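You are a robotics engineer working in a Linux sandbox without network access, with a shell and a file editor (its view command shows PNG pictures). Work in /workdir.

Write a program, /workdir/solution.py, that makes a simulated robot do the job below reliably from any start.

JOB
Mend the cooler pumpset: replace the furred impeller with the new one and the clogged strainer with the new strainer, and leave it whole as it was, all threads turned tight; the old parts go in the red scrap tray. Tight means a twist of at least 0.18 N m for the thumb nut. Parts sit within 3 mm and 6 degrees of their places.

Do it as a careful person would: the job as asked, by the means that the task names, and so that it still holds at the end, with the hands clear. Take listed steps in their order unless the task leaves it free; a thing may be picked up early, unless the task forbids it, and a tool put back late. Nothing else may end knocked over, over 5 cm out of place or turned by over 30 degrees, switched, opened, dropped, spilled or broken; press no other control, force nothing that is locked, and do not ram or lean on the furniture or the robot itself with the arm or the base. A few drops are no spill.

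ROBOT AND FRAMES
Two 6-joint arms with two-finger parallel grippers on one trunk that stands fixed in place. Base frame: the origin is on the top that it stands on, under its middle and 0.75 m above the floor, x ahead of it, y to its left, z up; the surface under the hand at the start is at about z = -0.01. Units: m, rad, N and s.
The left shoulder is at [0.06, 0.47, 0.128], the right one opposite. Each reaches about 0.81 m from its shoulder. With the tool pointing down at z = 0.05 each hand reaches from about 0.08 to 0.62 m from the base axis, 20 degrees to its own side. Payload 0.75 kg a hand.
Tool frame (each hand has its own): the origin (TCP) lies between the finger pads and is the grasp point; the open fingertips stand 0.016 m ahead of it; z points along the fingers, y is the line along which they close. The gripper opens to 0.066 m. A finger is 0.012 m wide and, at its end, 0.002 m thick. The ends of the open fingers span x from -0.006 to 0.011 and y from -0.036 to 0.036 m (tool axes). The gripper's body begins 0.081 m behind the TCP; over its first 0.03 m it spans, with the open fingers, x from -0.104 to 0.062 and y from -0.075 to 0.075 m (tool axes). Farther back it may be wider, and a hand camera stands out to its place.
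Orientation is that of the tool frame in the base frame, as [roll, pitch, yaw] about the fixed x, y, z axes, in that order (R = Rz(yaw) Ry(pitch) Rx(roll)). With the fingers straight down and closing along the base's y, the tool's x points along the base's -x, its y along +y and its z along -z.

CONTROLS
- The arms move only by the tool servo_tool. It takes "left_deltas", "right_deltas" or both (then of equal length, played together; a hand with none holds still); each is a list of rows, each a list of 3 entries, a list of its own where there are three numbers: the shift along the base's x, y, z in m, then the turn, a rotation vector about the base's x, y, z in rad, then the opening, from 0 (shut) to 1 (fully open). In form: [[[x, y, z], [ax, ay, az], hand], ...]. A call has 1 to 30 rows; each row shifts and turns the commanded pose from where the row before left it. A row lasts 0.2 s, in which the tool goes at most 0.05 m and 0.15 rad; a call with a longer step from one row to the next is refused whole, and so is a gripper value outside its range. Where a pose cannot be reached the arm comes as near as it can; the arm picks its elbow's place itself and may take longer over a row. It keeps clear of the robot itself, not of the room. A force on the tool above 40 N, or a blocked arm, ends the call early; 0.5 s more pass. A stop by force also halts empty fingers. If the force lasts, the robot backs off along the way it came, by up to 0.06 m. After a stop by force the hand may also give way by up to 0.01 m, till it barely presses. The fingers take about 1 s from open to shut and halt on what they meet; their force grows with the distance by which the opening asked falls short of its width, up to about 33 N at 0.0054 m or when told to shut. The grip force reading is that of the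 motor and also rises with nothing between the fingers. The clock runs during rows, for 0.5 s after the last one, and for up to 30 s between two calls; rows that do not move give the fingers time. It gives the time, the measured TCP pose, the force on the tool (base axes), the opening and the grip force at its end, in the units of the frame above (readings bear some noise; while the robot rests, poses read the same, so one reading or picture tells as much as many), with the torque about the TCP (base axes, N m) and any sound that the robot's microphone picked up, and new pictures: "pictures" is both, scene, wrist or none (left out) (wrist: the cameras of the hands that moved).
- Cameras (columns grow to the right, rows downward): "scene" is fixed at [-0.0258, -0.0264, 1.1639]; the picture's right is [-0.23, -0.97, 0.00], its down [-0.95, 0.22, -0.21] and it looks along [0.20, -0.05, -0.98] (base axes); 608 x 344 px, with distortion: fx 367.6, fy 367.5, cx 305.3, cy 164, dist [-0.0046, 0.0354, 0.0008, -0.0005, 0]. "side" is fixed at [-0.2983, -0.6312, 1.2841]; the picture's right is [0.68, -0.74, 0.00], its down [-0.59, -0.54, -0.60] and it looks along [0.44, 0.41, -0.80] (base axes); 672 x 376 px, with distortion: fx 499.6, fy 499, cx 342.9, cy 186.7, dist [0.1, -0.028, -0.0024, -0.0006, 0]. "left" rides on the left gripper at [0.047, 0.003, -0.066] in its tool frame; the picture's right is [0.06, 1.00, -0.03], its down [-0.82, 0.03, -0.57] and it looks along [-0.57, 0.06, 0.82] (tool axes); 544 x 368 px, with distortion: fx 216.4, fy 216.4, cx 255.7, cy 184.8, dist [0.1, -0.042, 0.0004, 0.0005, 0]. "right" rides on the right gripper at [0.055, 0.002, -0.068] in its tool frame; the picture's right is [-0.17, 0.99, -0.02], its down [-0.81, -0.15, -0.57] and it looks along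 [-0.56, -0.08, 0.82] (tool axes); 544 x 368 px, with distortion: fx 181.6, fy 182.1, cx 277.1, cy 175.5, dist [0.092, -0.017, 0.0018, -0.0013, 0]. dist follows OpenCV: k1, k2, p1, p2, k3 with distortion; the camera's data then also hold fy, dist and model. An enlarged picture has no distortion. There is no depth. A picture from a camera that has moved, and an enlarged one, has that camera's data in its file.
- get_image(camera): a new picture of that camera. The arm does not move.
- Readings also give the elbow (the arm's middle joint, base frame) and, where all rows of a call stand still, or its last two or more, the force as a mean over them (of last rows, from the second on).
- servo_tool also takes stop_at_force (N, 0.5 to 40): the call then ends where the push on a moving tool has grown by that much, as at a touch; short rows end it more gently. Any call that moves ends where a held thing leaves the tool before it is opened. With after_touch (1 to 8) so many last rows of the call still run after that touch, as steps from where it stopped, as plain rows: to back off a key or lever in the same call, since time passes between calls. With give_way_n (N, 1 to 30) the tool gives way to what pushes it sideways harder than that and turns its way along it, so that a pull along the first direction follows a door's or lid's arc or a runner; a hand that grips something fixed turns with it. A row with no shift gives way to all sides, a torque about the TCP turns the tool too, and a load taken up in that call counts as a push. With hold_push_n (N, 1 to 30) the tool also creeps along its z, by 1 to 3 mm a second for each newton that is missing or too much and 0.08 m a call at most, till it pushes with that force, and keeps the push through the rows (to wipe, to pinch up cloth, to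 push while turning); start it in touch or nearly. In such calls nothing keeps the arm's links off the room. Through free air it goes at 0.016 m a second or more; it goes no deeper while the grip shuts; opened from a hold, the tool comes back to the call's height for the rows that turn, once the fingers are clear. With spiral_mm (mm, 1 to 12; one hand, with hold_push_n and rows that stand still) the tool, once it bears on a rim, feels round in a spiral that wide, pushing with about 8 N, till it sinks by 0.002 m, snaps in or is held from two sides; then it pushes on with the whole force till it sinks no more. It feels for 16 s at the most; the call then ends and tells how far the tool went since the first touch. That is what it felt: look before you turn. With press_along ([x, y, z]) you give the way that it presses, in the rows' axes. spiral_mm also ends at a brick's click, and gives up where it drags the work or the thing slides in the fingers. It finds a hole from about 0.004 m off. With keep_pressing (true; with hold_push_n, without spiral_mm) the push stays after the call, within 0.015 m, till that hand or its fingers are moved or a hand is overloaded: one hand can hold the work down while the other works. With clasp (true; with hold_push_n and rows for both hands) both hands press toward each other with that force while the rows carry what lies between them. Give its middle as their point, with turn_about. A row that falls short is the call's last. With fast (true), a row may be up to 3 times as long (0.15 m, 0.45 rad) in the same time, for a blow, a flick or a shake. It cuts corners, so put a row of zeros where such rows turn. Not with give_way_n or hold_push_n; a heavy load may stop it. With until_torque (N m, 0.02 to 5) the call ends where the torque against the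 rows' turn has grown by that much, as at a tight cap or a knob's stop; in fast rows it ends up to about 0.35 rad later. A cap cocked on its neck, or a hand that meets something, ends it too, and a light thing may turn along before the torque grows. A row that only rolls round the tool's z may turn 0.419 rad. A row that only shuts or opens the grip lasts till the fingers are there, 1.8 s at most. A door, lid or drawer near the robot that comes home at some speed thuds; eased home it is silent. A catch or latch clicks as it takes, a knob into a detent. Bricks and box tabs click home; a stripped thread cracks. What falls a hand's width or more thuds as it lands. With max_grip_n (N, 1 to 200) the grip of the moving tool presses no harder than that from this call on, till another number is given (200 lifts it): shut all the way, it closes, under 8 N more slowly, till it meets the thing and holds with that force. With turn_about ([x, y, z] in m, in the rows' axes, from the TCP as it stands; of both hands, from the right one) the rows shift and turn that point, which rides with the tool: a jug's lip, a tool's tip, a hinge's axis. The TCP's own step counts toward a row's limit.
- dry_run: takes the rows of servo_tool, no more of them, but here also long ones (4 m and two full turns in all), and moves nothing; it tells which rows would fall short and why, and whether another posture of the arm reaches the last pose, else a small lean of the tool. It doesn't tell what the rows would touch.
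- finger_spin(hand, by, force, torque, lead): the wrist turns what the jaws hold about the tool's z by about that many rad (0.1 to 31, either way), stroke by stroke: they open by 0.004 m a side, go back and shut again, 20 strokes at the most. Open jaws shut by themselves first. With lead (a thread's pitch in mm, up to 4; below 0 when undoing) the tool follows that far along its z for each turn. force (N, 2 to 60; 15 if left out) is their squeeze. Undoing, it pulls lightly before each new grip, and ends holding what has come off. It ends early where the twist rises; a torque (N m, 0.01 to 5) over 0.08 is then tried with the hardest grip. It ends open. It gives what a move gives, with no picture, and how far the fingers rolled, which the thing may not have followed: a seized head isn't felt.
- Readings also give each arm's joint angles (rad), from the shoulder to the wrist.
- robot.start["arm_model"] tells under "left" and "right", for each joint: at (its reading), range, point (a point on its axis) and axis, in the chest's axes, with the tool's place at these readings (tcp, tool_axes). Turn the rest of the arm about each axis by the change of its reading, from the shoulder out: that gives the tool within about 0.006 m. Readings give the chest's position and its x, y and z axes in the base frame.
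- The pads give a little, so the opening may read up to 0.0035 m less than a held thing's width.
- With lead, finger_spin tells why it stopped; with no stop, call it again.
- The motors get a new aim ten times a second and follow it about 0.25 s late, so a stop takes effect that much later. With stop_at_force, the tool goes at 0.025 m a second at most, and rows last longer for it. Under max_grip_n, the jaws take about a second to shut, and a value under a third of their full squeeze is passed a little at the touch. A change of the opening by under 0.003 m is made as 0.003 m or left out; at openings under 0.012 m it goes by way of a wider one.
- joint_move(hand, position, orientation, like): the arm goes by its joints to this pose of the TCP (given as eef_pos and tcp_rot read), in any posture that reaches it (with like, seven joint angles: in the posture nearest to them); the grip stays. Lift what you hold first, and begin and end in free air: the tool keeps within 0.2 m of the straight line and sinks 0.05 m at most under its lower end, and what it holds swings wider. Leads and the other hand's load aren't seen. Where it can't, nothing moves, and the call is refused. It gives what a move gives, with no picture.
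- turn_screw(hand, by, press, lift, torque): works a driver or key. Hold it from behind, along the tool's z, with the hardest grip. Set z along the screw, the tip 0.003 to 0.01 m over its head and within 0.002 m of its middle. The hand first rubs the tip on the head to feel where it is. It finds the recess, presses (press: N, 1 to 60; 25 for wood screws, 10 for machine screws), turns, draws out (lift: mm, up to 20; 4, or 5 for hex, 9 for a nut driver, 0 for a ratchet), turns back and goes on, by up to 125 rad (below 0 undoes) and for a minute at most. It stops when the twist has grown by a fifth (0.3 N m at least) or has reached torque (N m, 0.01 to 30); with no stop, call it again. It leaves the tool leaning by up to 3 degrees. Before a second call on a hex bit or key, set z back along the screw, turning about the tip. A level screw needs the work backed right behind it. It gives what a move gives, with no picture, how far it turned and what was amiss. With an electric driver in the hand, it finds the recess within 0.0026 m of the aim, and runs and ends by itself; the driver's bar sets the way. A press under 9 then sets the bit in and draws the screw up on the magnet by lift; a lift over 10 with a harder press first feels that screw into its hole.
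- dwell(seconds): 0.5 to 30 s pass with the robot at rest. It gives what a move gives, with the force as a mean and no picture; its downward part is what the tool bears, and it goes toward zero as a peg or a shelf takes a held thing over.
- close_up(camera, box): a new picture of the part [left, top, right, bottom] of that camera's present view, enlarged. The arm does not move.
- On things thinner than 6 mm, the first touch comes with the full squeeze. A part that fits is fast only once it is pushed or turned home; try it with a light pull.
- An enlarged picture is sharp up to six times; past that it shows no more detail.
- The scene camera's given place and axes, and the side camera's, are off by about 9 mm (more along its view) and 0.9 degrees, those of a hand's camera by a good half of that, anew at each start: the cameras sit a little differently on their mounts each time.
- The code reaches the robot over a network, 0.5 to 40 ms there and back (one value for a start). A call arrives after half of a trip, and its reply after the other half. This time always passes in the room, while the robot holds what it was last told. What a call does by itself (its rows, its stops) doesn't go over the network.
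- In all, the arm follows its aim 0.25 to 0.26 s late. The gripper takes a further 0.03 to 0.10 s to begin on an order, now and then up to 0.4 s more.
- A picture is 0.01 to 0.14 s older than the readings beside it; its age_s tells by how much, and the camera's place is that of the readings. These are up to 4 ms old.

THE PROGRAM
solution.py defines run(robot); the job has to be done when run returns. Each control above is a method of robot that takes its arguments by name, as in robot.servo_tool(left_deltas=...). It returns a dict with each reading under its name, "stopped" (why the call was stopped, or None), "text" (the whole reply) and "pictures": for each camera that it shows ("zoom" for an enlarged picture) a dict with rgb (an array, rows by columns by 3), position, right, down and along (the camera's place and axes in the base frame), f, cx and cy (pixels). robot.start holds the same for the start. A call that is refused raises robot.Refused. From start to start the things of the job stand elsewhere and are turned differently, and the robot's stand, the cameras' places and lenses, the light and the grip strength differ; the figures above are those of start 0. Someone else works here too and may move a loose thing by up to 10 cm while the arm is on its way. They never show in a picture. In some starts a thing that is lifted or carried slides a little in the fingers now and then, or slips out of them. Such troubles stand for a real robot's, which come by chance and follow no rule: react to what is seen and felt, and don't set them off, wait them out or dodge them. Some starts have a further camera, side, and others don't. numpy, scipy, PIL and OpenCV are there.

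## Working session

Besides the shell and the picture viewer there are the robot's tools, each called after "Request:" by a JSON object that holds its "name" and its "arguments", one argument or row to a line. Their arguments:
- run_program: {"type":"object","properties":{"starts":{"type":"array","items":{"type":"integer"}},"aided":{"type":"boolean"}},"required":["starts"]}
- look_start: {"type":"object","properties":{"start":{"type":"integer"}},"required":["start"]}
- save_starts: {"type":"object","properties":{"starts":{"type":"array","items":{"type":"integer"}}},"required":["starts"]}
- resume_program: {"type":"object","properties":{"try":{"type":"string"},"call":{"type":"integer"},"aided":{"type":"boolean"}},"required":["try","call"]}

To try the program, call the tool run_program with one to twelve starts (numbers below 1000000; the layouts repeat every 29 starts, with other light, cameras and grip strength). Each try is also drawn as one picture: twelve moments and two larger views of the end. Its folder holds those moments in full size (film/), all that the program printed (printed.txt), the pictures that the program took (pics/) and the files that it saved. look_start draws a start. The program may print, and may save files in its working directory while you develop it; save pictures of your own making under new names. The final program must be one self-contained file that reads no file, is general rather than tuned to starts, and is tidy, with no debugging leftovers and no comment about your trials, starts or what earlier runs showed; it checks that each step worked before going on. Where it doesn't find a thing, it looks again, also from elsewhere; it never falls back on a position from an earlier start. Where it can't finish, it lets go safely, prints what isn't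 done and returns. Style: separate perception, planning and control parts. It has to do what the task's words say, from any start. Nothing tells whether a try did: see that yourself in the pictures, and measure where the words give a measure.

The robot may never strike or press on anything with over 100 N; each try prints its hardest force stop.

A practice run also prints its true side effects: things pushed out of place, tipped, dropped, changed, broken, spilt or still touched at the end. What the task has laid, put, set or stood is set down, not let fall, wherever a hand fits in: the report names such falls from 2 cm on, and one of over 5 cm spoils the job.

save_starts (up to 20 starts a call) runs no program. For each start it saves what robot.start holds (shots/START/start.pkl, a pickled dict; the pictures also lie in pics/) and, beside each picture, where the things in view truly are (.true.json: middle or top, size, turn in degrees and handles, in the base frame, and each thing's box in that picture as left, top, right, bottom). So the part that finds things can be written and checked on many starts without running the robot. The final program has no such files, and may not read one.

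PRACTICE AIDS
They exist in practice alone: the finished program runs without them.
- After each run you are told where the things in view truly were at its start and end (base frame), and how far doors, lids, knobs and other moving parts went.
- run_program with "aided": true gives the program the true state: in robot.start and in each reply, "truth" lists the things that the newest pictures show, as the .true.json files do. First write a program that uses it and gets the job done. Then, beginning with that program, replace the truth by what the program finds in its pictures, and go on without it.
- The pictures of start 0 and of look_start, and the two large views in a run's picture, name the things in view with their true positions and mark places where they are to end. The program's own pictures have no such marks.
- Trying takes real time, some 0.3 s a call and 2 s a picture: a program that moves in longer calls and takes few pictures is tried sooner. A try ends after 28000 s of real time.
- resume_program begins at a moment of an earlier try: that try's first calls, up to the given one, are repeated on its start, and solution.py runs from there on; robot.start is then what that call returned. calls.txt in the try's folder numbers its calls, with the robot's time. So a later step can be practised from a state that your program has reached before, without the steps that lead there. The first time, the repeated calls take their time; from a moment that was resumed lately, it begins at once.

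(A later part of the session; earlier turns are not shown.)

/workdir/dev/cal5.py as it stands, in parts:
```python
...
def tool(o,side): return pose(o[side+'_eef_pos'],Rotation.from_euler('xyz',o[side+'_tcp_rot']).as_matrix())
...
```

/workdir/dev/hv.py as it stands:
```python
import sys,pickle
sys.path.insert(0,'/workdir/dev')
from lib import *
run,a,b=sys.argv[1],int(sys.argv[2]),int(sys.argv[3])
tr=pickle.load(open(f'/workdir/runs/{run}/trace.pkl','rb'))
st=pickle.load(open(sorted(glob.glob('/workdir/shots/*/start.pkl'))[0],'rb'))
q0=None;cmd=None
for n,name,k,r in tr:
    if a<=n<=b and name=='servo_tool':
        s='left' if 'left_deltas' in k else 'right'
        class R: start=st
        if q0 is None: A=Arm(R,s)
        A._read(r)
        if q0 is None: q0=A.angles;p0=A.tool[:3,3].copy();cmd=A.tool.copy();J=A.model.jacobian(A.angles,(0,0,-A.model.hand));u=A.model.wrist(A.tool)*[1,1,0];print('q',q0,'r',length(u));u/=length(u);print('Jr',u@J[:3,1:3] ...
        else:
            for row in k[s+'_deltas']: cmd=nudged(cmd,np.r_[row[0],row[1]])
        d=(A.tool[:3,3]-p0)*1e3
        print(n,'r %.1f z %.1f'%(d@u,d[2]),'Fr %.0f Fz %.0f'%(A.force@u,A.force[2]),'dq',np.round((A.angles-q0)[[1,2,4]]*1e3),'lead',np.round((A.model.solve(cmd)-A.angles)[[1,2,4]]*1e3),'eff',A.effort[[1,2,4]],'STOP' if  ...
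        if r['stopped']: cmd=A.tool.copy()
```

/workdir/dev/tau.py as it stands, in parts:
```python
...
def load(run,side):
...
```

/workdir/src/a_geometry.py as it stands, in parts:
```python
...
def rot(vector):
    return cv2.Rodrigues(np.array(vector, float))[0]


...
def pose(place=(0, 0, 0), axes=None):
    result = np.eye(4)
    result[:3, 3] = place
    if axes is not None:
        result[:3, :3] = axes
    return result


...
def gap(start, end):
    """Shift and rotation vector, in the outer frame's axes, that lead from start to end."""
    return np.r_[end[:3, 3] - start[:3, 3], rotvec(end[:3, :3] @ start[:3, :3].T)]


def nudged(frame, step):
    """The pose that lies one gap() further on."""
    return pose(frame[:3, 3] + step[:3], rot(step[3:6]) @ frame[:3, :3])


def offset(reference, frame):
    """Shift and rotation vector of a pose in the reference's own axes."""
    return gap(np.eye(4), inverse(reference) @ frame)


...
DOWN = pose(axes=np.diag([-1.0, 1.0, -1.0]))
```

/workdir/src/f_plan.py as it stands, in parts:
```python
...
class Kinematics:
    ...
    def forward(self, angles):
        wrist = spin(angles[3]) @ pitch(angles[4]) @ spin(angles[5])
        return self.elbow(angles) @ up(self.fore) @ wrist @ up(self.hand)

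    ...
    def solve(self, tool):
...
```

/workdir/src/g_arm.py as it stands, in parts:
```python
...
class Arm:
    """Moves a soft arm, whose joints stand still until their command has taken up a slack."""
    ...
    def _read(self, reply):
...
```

```bash
cd /workdir && python3 dev/hv.py 017_start8 70 99 | cut -c1-140
```

```text
q [-1.06  0.92  0.47  0.01  1.79  2.7 ] r 0.5373283764911886
Jr [0.24 0.06] Jz [-0.54 -0.29]
70 r 0.0 z 0.0 Fr -20 Fz -4 dq [0. 0. 0.] lead [0. 0. 0.] eff [4.07 0.92 0.41] 
71 r 0.2 z 1.0 Fr 8 Fz 7 dq [  8. -17.  13.] lead [-18.  36. -28.] eff [2.53 2.09 0.13] 
72 r 0.3 z 1.2 Fr -30 Fz -3 dq [ 25. -49.  38.] lead [  0.  31. -26.] eff [6.5  1.77 0.46] 
73 r 0.4 z 1.2 Fr -30 Fz -7 dq [ 34. -65.  51.] lead [ -4.  29. -25.] eff [4.69 0.87 0.51] 
74 r 0.6 z 1.3 Fr -33 Fz -10 dq [  54. -103.   79.] lead [-32.  66. -48.] eff [3.86 0.38 0.43] 
76 r 0.5 z 1.5 Fr -15 Fz -5 dq [  55. -106.   82.] lead [-34.  69. -50.] eff [1.47 0.05 0.12] 
77 r 1.6 z -9.9 Fr 23 Fz 6 dq [  79. -111.   84.] lead [-25.  12.  -5.] eff [-1.71  0.43 -0.22] 
78 r -1.2 z 4.2 Fr 32 Fz 9 dq [-6. -3.  7.] lead [-27.   6.  -3.] eff [-2.81  0.86 -0.33] 
79 r -0.3 z 4.0 Fr 30 Fz 8 dq [-6. -2.  2.] lead [-27.  10.  -8.] eff [-2.51  0.8  -0.33] 
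80 r -0.3 z 2.2 Fr 18 Fz 3 dq [-6.  3. -2.] lead [-27.  10.  -9.] eff [-2.18  0.2  -0.1 ] 
81 r 0.6 z 3.8 Fr -6 Fz -8 dq [-8.  1. -5.] lead [-25.   2.  -6.] eff [-2.24 -1.6   0.06] 
82 r 1.3 z 5.2 Fr 1 Fz -4 dq [-5. -8. -2.] lead [-28.  11. -10.] eff [-1.89 -0.79  0.2 ] 
83 r 1.8 z 5.3 Fr 10 Fz 3 dq [-6. -8. -5.] lead [-12.  12.  -8.] eff [-0.46  0.55 -0.02] 
84 r 1.7 z 4.5 Fr 21 Fz 8 dq [ -8.  -0. -10.] lead [-9.  4. -3.] eff [-0.77  1.14 -0.27] 
85 r -1.9 z 5.2 Fr -18 Fz -4 dq [ 12. -38.  39.] lead [-38.  59. -66.] eff [ 2.6   0.15 -0.21] STOP
86 r -1.9 z 5.3 Fr 9 Fz -0 dq [ 20. -54.  52.] lead [ -3. -11.   5.] eff [-2.31 -0.77 -0.49] 
87 r -1.7 z 5.3 Fr -28 Fz -18 dq [ 22. -57.  53.] lead [  1. -29.  19.] eff [-1.96 -2.75  0.36] 
88 r -1.7 z 5.4 Fr -26 Fz -21 dq [ 26. -65.  59.] lead [-27.   8.  -6.] eff [-3.81 -3.55  0.36] 
90 r -1.3 z 8.0 Fr -12 Fz -10 dq [ 27. -75.  64.] lead [-28.  18. -11.] eff [-1.59 -1.38  0.35] 
91 r -2.8 z 25.2 Fr -25 Fz -10 dq [  88. -251.  189.] lead [ -84.  176. -125.] eff [2.15 0.44 0.32] 
92 r -6.7 z 1.6 Fr 32 Fz 8 dq [-62. 106. -60.] lead [-73.  86. -82.] eff [-3.42  0.96 -0.33] 
93 r -2.9 z 0.2 Fr -27 Fz -10 dq [-38.  69. -44.] lead [-31.  74. -75.] eff [ 2.29 -0.95  0.28] 
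94 r 0.8 z 0.9 Fr -30 Fz -10 dq [-14.  23. -24.] lead [-36.  85. -79.] eff [ 2.83 -0.6   0.38] 
95 r 0.7 z 2.3 Fr -17 Fz -6 dq [-11.  12. -15.] lead [-40.  86. -77.] eff [ 1.49 -0.45  0.09] 
96 r -2.0 z 3.2 Fr -23 Fz -7 dq [-11.  10.   1.] lead [-40.  88. -83.] eff [ 2.53 -0.22  0.24] 
97 r -1.9 z 3.5 Fr -17 Fz -9 dq [-10.   7.   2.] lead [-60.  93. -88.] eff [ 0.38 -0.92  0.34] 
98 r -1.8 z 4.5 Fr -29 Fz -11 dq [-12.   6.   2.] lead [-59.  93. -88.] eff [ 2.28 -0.77  0.3 ] 
99 r -1.4 z 5.5 Fr -32 Fz -13 dq [  7. -31.  31.] lead [ -83.  140. -125.] eff [ 1.93 -0.98  0.41] 
```

```bash
cd /workdir && cat > dev/cmd4.py <<'E'
import sys,pickle
sys.path.insert(0,'/workdir/dev')
from lib import *
run,s,a,b=sys.argv[1],sys.argv[2],int(sys.argv[3]),int(sys.argv[4])
tr=pickle.load(open(f'/workdir/runs/{run}/trace.pkl','rb'))
st=pickle.load(open(sorted(glob.glob('/workdir/shots/*/start.pkl'))[0],'rb'))
class R: start=st
A=Arm(R,s);cmd=A.tool.copy();print(cmd[:3,3])
for n,name,k,r in tr:
    if name=='servo_tool' and s+'_deltas' in k and n<=b:
        A._read(r)
        for row in k[s+'_deltas']: cmd=nudged(cmd,np.r_[row[0],row[1]])
        if r['stopped']: cmd=A.tool.copy()
        model=A.model.forward(A.angles+A.sag+A.effort*A.GIVE)
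        if n>=a: print(n,len(k[s+'_deltas']),'el %.2f roll %.1f'%(A.angles[2],A.angles[5]),'pos',np.round(gap(model,cmd)[:3]*1e3,1),'rot',np.round(offset(model,cmd)[3:]*1e3),'rawq',np.round((np.array(r[s+'_joint angles'])[[1,3,5]]-A.angles[[1,2,4]])*1e3),'STOP' if r['stopped'] else '')
E
python3 dev/cmd4.py 017_start8 left 0 100 | awk 'NR%2==1 || NR>48'
```

```text
[0.26 0.12 0.31]
2 3 el 1.61 roll 0.2 pos [-22.4 -79.8 -20.3] rot [-11.   7.  -2.] rawq [-196.  194.    2.] 
12 3 el 1.61 roll 0.0 pos [-25.  -79.6 -19.9] rot [-9.  1. -3.] rawq [-197.  195.    1.] 
15 3 el 0.72 roll -1.1 pos [-27.2 -80.1 -14.9] rot [-2.  2. -5.] rawq [-195.  196.    1.] 
19 10 el 0.71 roll 0.3 pos [-26.4 -81.2 -19.4] rot [-14.  -1.   3.] rawq [-197.  194.    1.] 
35 3 el 1.61 roll 0.2 pos [-23.8 -80.5 -20.3] rot [-10.   1.  -0.] rawq [-196.  195.    1.] 
37 21 el 0.31 roll 2.7 pos [-29.7 -84.6 -17.3] rot [-24.  23.   4.] rawq [-197.  199.   -2.] 
40 2 el 0.32 roll 2.7 pos [-28.2 -82.3 -20. ] rot [-18.  11.  -7.] rawq [-196.  194.    0.] 
42 2 el 0.30 roll 2.7 pos [-27.2 -82.3 -19.1] rot [-16.  16.  -1.] rawq [-199.  200.   -3.] 
45 3 el 0.26 roll 2.7 pos [-26.2 -81.3 -18.2] rot [-21.  24.  -7.] rawq [-194.  194.    1.] 
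47 2 el 0.52 roll 2.7 pos [-27.6 -82.5 -16.1] rot [-22.  21.   3.] rawq [-197.  195.    2.] 
49 15 el 0.49 roll -2.7 pos [-27.4 -81.8  -7.9] rot [ 3. 40. -6.] rawq [-196.  197.   -2.] 
52 16 el 0.49 roll 2.7 pos [-27.2 -80.4 -19.9] rot [-15.  11.  -1.] rawq [-198.  199.   -1.] 
54 2 el 0.49 roll 2.7 pos [-28.  -81.8 -17.8] rot [-19.  15.  -3.] rawq [-196.  196.   -1.] 
56 3 el 0.49 roll 2.7 pos [-27.5 -81.1  -9.4] rot [-26.  34.  -3.] rawq [-198.  198.   -2.] 
59 3 el 0.48 roll -2.7 pos [-26.9 -80.7 -19.4] rot [-14.  15.  -4.] rawq [-198.  198.   -1.] 
61 2 el 0.48 roll 2.7 pos [-27.3 -80.4 -19.4] rot [-16.  13.  -4.] rawq [-195.  194.   -0.] 
63 2 el 0.46 roll 2.7 pos [-27.9 -79.9 -17.2] rot [-18.  16.   0.] rawq [-196.  197.   -1.] 
65 15 el 0.45 roll -2.7 pos [-27.9 -80.5  -6.6] rot [-0. 41. -5.] rawq [-196.  197.   -1.] 
68 16 el 0.46 roll 2.7 pos [-27.2 -80.4 -21.5] rot [-12.   8.  -4.] rawq [-195.  193.    2.] 
70 3 el 0.47 roll 2.7 pos [-26.7 -80.8  -2.4] rot [-33.  46.  -4.] rawq [-193.  192.    2.] 
72 2 el 0.42 roll -2.7 pos [-24.7 -80.5  -0.8] rot [12. 51. -4.] rawq [-196.  196.   -2.] 
74 2 el 0.36 roll -2.7 pos [-26.3 -79.6  -5.8] rot [ 6. 47. -7.] rawq [-195.  196.   -1.] 
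77 16 el 0.36 roll 2.7 pos [-28.7 -80.3 -16.8] rot [-18.  14.  -4.] rawq [-196.  195.   -0.] 
79 2 el 0.46 roll 2.7 pos [-28.7 -81.6 -17.9] rot [-18.  15.  -0.] rawq [-196.  196.   -2.] 
80 2 el 0.47 roll 2.7 pos [-27.8 -81.4 -17.3] rot [-24.  17.   1.] rawq [-196.  198.   -3.] 
81 2 el 0.47 roll 2.7 pos [-27.3 -81.2 -17.8] rot [-17.  19.   0.] rawq [-195.  193.    2.] 
82 2 el 0.46 roll 2.7 pos [-26.2 -80.6 -16.8] rot [-17.  23.  -1.] rawq [-197.  196.   -1.] 
83 2 el 0.46 roll 2.7 pos [-27.3 -81.2 -18.1] rot [-17.  19.  -4.] rawq [-197.  198.   -3.] 
84 3 el 0.47 roll 2.7 pos [-28.4 -81.7 -17.8] rot [-17.  15.  -5.] rawq [-194.  194.   -0.] 
85 15 el 0.43 roll 0.5 pos [ 0.4  0.5 -1.4] rot [ 2.  4. -2.] rawq [-197.  197.   -0.] STOP
86 2 el 0.41 roll 0.5 pos [  0.7  -1.  -17.4] rot [ 19.  35. -10.] rawq [-192.  190.    4.] 
87 2 el 0.41 roll 0.5 pos [  0.8  -1.5 -15.3] rot [ 16.  32. -13.] rawq [-193.  190.    5.] 
88 2 el 0.40 roll 0.5 pos [  0.3  -1.1 -19.5] rot [17. 32. -4.] rawq [-197.  196.    0.] 
90 3 el 0.39 roll 0.5 pos [  0.1  -0.7 -10.7] rot [ 8. 14. -7.] rawq [-196.  197.    0.] 
91 8 el 0.21 roll 2.7 pos [-1.  -2.3 -8.2] rot [ 6. 38. -4.] rawq [-191.  185.    7.] 
92 3 el 0.57 roll 2.7 pos [ -0.4  -2.2 -11.2] rot [11. 29. -4.] rawq [-196.  196.   -1.] 
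93 2 el 0.53 roll 2.7 pos [ 0.8 -2.3 -9.2] rot [ 9. 34. -5.] rawq [-197.  198.   -3.] 
94 2 el 0.49 roll 2.7 pos [ 1.7 -1.2 -6.9] rot [  7.  38. -14.] rawq [-195.  193.    2.] 
95 2 el 0.48 roll 2.7 pos [  1.6  -0.5 -10.5] rot [ 12.  27. -15.] rawq [-195.  196.    0.] 
96 2 el 0.48 roll 2.7 pos [ 1.7 -1.6 -7. ] rot [  5.  40. -13.] rawq [-195.  194.    1.] 
97 2 el 0.47 roll 2.7 pos [ 0.8 -2.2 -6.8] rot [  3.  42. -13.] rawq [-196.  195.   -0.] 
98 3 el 0.47 roll 2.7 pos [ 1.2 -0.9  0. ] rot [ -0.  54. -13.] rawq [-194.  193.    2.] 
99 15 el 0.43 roll -2.7 pos [ 0.8 -1.1 -2.7] rot [ 26.  55. -12.] rawq [-195.  197.   -1.] 
100 2 el 0.39 roll -2.7 pos [ 2.6 -2.3 10.9] rot [ 44.  77. -14.] rawq [-195.  194.    1.] 
```

```bash
cd /workdir && ls shots | tr '\n' ' '; cat > dev/cmd4.py <<'E'
import sys,pickle
sys.path.insert(0,'/workdir/dev')
from lib import *
run,s,a,b=sys.argv[1],sys.argv[2],int(sys.argv[3]),int(sys.argv[4])
tr=pickle.load(open(f'/workdir/runs/{run}/trace.pkl','rb'))
st=pickle.load(open(f"/workdir/shots/{run.split('start')[1]}/start.pkl",'rb'))
class R: start=st
A=Arm(R,s);cmd=A.tool.copy();print(cmd[:3,3],offset(DOWN,cmd)[3:]*1e3)
for n,name,k,r in tr:
    if name=='servo_tool' and s+'_deltas' in k and n<=b:
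        A._read(r)
        for row in k[s+'_deltas']: cmd=nudged(cmd,np.r_[row[0],row[1]])
        if r['stopped']: cmd=A.tool.copy()
        if n>=a: print(n,len(k[s+'_deltas']),'el %.2f roll %.1f'%(A.angles[2],A.angles[5]),'dq',np.round((A.model.solve(cmd)-A.angles)*1e3).astype(int)[1:5],'eff',np.round(A.effort[1:5],1),'STOP' if r['stopped'] else '')
E
python3 dev/cmd4.py 017_start8 left 0 99 | awk 'NR%3==1 || NR>42'
```

```text
0 1 10 11 12 13 14 2 3 4 5 6 7 8 9 [0.29 0.2  0.32] [-10.6    6.99   1.63]
3 3 el 1.61 roll 0.0 dq [11 -3 13 -9] eff [ 1.3 -1.2 -0.1  0.3] 
15 3 el 0.72 roll -1.1 dq [ 16 -33  -1  23] eff [ 2.9 -1.   0.   0.4] 
22 21 el 1.61 roll 0.2 dq [ 13  -5  16 -16] eff [ 1.5 -1.9 -0.   0.1] 
37 21 el 0.31 roll 2.7 dq [-27  47 -11 -53] eff [2.5 0.1 0.1 0.3] 
41 2 el 0.30 roll 2.7 dq [-34  52  -5 -49] eff [ 1.5  1.3  0.1 -0.4] 
45 3 el 0.25 roll 2.7 dq [-47  85  -9 -77] eff [ 2.1  0.6  0.  -0.2] 
48 3 el 0.52 roll 2.7 dq [-31  27  -8 -40] eff [ 1.7  2.3 -0.1 -0.2] 
52 16 el 0.48 roll 2.7 dq [-37  45 -11 -46] eff [ 0.3  0.8 -0.1 -0.2] 
55 2 el 0.48 roll 2.7 dq [-37  43 -11 -53] eff [ 1.2 -1.   0.1  0.4] 
59 3 el 0.48 roll -2.7 dq [-29  13 -20 -21] eff [-0.9  1.2  0.  -0.3] 
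62 2 el 0.45 roll 2.7 dq [-45  52 -13 -52] eff [ 0.7 -0.8 -0.1  0.2] 
65 15 el 0.45 roll -2.7 dq [-30  21 -17 -25] eff [2.6 1.2 0.1 0.2] 
69 2 el 0.46 roll 2.7 dq [-39  44  -9 -46] eff [0.3 0.9 0.  0.1] 
72 2 el 0.42 roll -2.7 dq [ -4   8 -21 -18] eff [ 6.5  1.8 -0.3  0.5] 
73 2 el 0.40 roll -2.7 dq [ -7   5 -22 -16] eff [ 4.7  0.9 -0.3  0.5] 
74 2 el 0.36 roll -2.7 dq [-35  40 -23 -39] eff [ 3.9  0.4 -0.3  0.4] 
76 3 el 0.36 roll -2.7 dq [-36  43 -18 -42] eff [ 1.5  0.1 -0.1  0.1] 
77 16 el 0.35 roll 2.7 dq [-65  55 -11 -50] eff [-1.7  0.4 -0.1 -0.2] 
78 2 el 0.46 roll 2.7 dq [-61  38  -8 -43] eff [-2.8  0.9  0.1 -0.3] 
79 2 el 0.46 roll 2.7 dq [-61  42 -10 -48] eff [-2.5  0.8  0.  -0.3] 
80 2 el 0.47 roll 2.7 dq [-61  43 -14 -49] eff [-2.2  0.2  0.  -0.1] 
81 2 el 0.47 roll 2.7 dq [-59  34  -7 -47] eff [-2.2 -1.6  0.1  0.1] 
82 2 el 0.46 roll 2.7 dq [-62  43  -5 -50] eff [-1.9 -0.8  0.1  0.2] 
83 2 el 0.46 roll 2.7 dq [-47  45 -10 -49] eff [-0.5  0.6 -0.1 -0. ] 
84 3 el 0.46 roll 2.7 dq [-44  38 -12 -44] eff [-0.8  1.1 -0.1 -0.3] 
85 15 el 0.43 roll 0.5 dq [0 0 0 0] eff [ 2.6  0.1 -0.  -0.2] STOP
86 2 el 0.41 roll 0.5 dq [ -3 -11   1   5] eff [-2.3 -0.8 -0.  -0.5] 
87 2 el 0.41 roll 0.5 dq [  1 -29   1  19] eff [-2.  -2.7 -0.1  0.4] 
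88 2 el 0.40 roll 0.5 dq [-27   8   0  -6] eff [-3.8 -3.5 -0.   0.4] 
90 3 el 0.39 roll 0.5 dq [-28  18   1 -12] eff [-1.6 -1.4  0.   0.3] 
91 8 el 0.21 roll 2.7 dq [ -85  176   23 -125] eff [2.2 0.4 0.1 0.3] 
92 3 el 0.57 roll 2.7 dq [-73  86  24 -82] eff [-3.4  1.   0.1 -0.3] 
93 2 el 0.53 roll 2.7 dq [-31  74  23 -75] eff [ 2.3 -0.9  0.   0.3] 
94 2 el 0.49 roll 2.7 dq [-36  85  22 -79] eff [ 2.8 -0.6  0.   0.4] 
95 2 el 0.48 roll 2.7 dq [-40  86  21 -77] eff [ 1.5 -0.4 -0.   0.1] 
96 2 el 0.47 roll 2.7 dq [-40  88  21 -83] eff [ 2.5 -0.2 -0.   0.2] 
97 2 el 0.47 roll 2.7 dq [-60  93  22 -88] eff [ 0.4 -0.9  0.   0.3] 
98 3 el 0.47 roll 2.7 dq [-59  94  23 -88] eff [ 2.3 -0.8 -0.   0.3] 
99 15 el 0.43 roll -2.7 dq [ -83  141   -3 -125] eff [ 1.9 -1.  -0.1  0.4] 
```

```bash
cd /workdir && cat > dev/cmd5.py <<'E'
import sys,pickle
sys.path.insert(0,'/workdir/dev')
from lib import *
from scipy.optimize import least_squares
np.set_printoptions(precision=1)
for k0 in (8,2,4,12,13):
  run=f'017_start{k0}';tr=pickle.load(open(f'/workdir/runs/{run}/trace.pkl','rb'))
  st=pickle.load(open(f"/workdir/shots/{k0}/start.pkl",'rb'))
  class R: start=st
  for s in('left','right'):
    A=Arm(R,s);cmd=A.tool.copy();T0=cmd.copy();D=[]
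    for n,name,k,r in tr:
        if name=='servo_tool' and s+'_deltas' in k:
            if r['stopped'] or 'out of reach' in r['text']: break
            A._read(r)
            for row in k[s+'_deltas']: cmd=nudged(cmd,np.r_[row[0],row[1]])
            if np.abs(A.force[2])<14: D.append((cmd,A.angles,A.effort))
    D=D[:160];Q=np.array([d[1] for d in D]);E=np.array([d[2] for d in D]);one=np.ones(len(D))
    a1,a2,a3=Q[:,1],Q[:,1]+Q[:,2],Q[:,1]+Q[:,2]+Q[:,4];rr=.305*(np.sin(a1)+np.sin(a2))
    X=[np.c_[E[:,0]],np.c_[E[:,1],one,rr],np.c_[E[:,2],np.sin(a2)],np.c_[E[:,3]],np.c_[E[:,4]],np.c_[E[:,5]]]
    def res(x,show=False):
        dq=np.array([A.model.solve(pose(x[:3])@c@pose(axes=rot(x[3:])))-q for c,q,_ in D])*1e3;o=[];co=[]
        for j in range(6):
            c=np.linalg.lstsq(X[j],dq[:,j],rcond=None)[0];o.append(dq[:,j]-X[j]@c);co.append(c)
        if show: print(k0,s[0],len(D),'off',x*1e3,'vsDOWN',offset(DOWN,T0@pose(axes=rot(x[3:])))[3:]*1e3,'rms',np.std(o,axis=1),*co)
        return np.concatenate(o)
    res(least_squares(res,np.zeros(6),x_scale=1e-3,loss='soft_l1',f_scale=3).x,True)
E
python3 dev/cmd5.py
```

```text
8 l 52 off [ -1.7   1.    5.1  12.9 -10.1   1.8] vsDOWN [ 2.3 -3.1  3.5] rms [ 2.3  9.2 11.1  2.1  7.1  2.9] [2.3] [  4.7  23.1 -94.1] [ 1.2 -6.8] [15.2] [3.2] [63.1]
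8 r 19 off [ -0.6  -1.7  10.3 -17.  -12.8  -1.9] vsDOWN [-3.4 -5.8 -2.4] rms [1.8 2.1 7.1 1.9 3.5 1.6] [-0.4] [  4.    9.5 -61.8] [  2.3 -13.4] [17.2] [-2.4] [35.1]
2 l 160 off [ -1.1   2.    7.7  19.  -10.    0.5] vsDOWN [ 6.4 -1.  -1. ] rms [2.1 5.  5.6 2.5 4.5 4.2] [3.6] [  6.5   3.9 -56.9] [ 4.1 -7.1] [10.8] [9.6] [46.6]
2 r 130 off [ -1.1  -1.5   7.3 -15.1 -13.2   1.8] vsDOWN [-4.5 -2.2  2.2] rms [1.8 6.  6.2 2.4 4.9 3.4] [2.8] [  6.6   6.4 -64.1] [ 4.1 -6.6] [10.6] [7.3] [51.]
4 l 64 off [ -0.2   0.1   3.7  -1.1 -13.2   3.2] vsDOWN [ 0.5 -4.2  2.8] rms [2.  6.2 5.9 3.7 4.9 4.4] [4.] [  6.5   1.3 -52.4] [ 4.2 -9.8] [22.4] [7.] [22.3]
4 r 160 off [ -3.4  -1.6   5.4  -7.4 -13.8   1.1] vsDOWN [ 0.2 -6.8  2.6] rms [3.1 5.3 5.3 2.8 4.3 4.5] [4.7] [  6.    3.8 -67. ] [ 3.7 -2.2] [8.7] [8.3] [62.5]
12 l 54 off [ -0.5   0.9   4.1  -0.7 -14.5  -0.7] vsDOWN [-2.3 -3.5 -2.3] rms [2.4 6.8 8.6 3.4 5.8 4.4] [2.7] [  6.6  -1.9 -50.6] [  4.8 -11. ] [23.4] [9.4] [45.]
12 r 160 off [ -1.7  -1.9   4.8 -11.7  -9.7   3.5] vsDOWN [-5.1 -6.7  1.9] rms [2.2 5.7 5.4 2.3 4.2 4.1] [4.6] [  5.9   4.5 -68.4] [ 4.1 -2.9] [5.5] [10.7] [59.4]
13 l 160 off [-1.1  1.1  5.1 13.4 -9.6  5.9] vsDOWN [ 2.9 -2.6  6.5] rms [2.3 5.1 4.4 2.2 3.6 4.4] [2.2] [  6.1   5.7 -60.3] [ 3.8 -8.7] [12.6] [7.5] [60.5]
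13 r 70 off [ -1.3   0.9   3.2  -1.7 -10.1  -0.7] vsDOWN [-0.1 -3.1 -4.3] rms [2.8 5.3 8.2 3.1 4.9 3.4] [5.] [  7.9   3.8 -52. ] [ 3.9 -6.6] [17.1] [11.2] [51.7]
```

```bash
cd /workdir && sed -i 's/^A=Arm(R,s);cmd=A.tool.copy();/A=Arm(R,s);cmd=pose(A.tool[:3,3]+[-.001,0.001*np.sign(A.tool[1,3]),0.006])@DOWN;/' dev/cmd4.py; python3 dev/cmd4.py 017_start8 left 0 84 | awk 'NR%2==1'; python3 - <<'E'
import pickle,numpy as np
for k in range(0,15,2):
    s=pickle.load(open(f'/workdir/shots/{k}/start.pkl','rb'));print(*[s[a+b] for a in('left','right') for b in('_eef_pos','_tcp_rot')])
E
```

```text
[0.29 0.2  0.33] [0. 0. 0.]
2 3 el 1.61 roll 0.2 dq [ 19 -14   3   2] eff [ 1.6  2.1  0.  -0.3] 
12 3 el 1.61 roll 0.0 dq [  7 -20   1   5] eff [ 1.4 -1.2  0.1  0.2] 
15 3 el 0.72 roll -1.1 dq [  1 -30   1  21] eff [ 2.9 -1.   0.   0.4] 
19 10 el 0.71 roll 0.3 dq [-20 -15   2   5] eff [-0.5  0.8 -0.  -0.1] 
35 3 el 1.61 roll 0.2 dq [ 10 -23   2   1] eff [ 1.5 -1.9  0.1  0.1] 
37 21 el 0.31 roll 2.7 dq [  1 -27  -3   3] eff [2.5 0.1 0.1 0.3] 
40 2 el 0.32 roll 2.7 dq [  2 -20  -5  10] eff [2.  1.3 0.  0.3] 
42 2 el 0.30 roll 2.7 dq [-10 -30   1  12] eff [0.3 0.7 0.1 0.3] 
45 3 el 0.25 roll 2.7 dq [-17   8  -2 -19] eff [ 2.1  0.6  0.  -0.2] 
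47 2 el 0.52 roll 2.7 dq [-21 -16  -3   3] eff [0.6 0.1 0.  0.3] 
49 15 el 0.49 roll -2.7 dq [-24  -5  -3  -7] eff [ 2.2  2.9  0.  -0.4] 
52 16 el 0.48 roll 2.7 dq [-24   0  -4  -4] eff [ 0.3  0.8 -0.1 -0.2] 
54 2 el 0.49 roll 2.7 dq [-2 -5 -7 -2] eff [ 2.9  2.  -0.1 -0.3] 
56 3 el 0.49 roll 2.7 dq [-22  -9  -4  -2] eff [ 2.7 -0.1 -0.   0.3] 
59 3 el 0.48 roll -2.7 dq [-27 -11  -7   2] eff [-0.9  1.2  0.  -0.3] 
61 2 el 0.48 roll 2.7 dq [-27   4  -1  -7] eff [ 0.2  1.4  0.1 -0.3] 
63 2 el 0.46 roll 2.7 dq [-34   5  -3 -10] eff [ 0.1  0.1  0.  -0.3] 
65 15 el 0.45 roll -2.7 dq [-28  -4  -4   0] eff [2.6 1.2 0.1 0.2] 
68 16 el 0.46 roll 2.7 dq [-34  -1  -2  -4] eff [-1.7  0.9 -0.  -0.3] 
70 3 el 0.47 roll 2.7 dq [-22 -11  -3   1] eff [4.1 0.9 0.  0.4] 
72 2 el 0.42 roll -2.7 dq [ -1 -17  -8   6] eff [ 6.5  1.8 -0.3  0.5] 
74 2 el 0.36 roll -2.7 dq [-31  12 -10 -13] eff [ 3.9  0.4 -0.3  0.4] 
77 16 el 0.35 roll 2.7 dq [-45  -2  -5  -2] eff [-1.7  0.4 -0.1 -0.2] 
79 2 el 0.46 roll 2.7 dq [-45  -6  -3  -4] eff [-2.5  0.8  0.  -0.3] 
81 2 el 0.47 roll 2.7 dq [-44 -15   0  -3] eff [-2.2 -1.6  0.1  0.1] 
83 2 el 0.46 roll 2.7 dq [-32  -2  -3  -6] eff [-0.5  0.6 -0.1 -0. ] 
[0.2639, 0.1213, 0.308] [3.132, -0.005, 3.142] [0.3965, -0.4694, 0.3033] [-3.138, -0.009, 3.141]
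[0.2724, 0.1012, 0.3017] [3.129, -0.009, -3.14] [0.31, -0.1714, 0.3015] [-3.131, -0.011, -3.142]
[0.3003, 0.4703, 0.3253] [-3.14, -0.009, 3.142] [0.3151, -0.2767, 0.327] [-3.134, -0.007, 3.14]
[0.2769, 0.0885, 0.329] [3.131, -0.007, -3.142] [0.3075, -0.176, 0.3294] [-3.133, -0.005, 3.14]
[0.2928, 0.2003, 0.3244] [3.131, -0.007, 3.14] [0.2825, -0.0669, 0.3025] [-3.128, -0.007, 3.142]
[0.3, 0.4701, 0.3257] [-3.14, -0.007, 3.14] [0.2843, -0.2114, 0.3223] [-3.135, -0.009, 3.142]
[0.3002, 0.4696, 0.3293] [3.14, -0.011, -3.14] [0.2696, -0.2307, 0.3333] [-3.135, -0.003, -3.14]
[0.3006, 0.4705, 0.3254] [3.141, -0.009, 3.141] [0.2896, -0.2053, 0.318] [-3.131, -0.005, 3.14]
```

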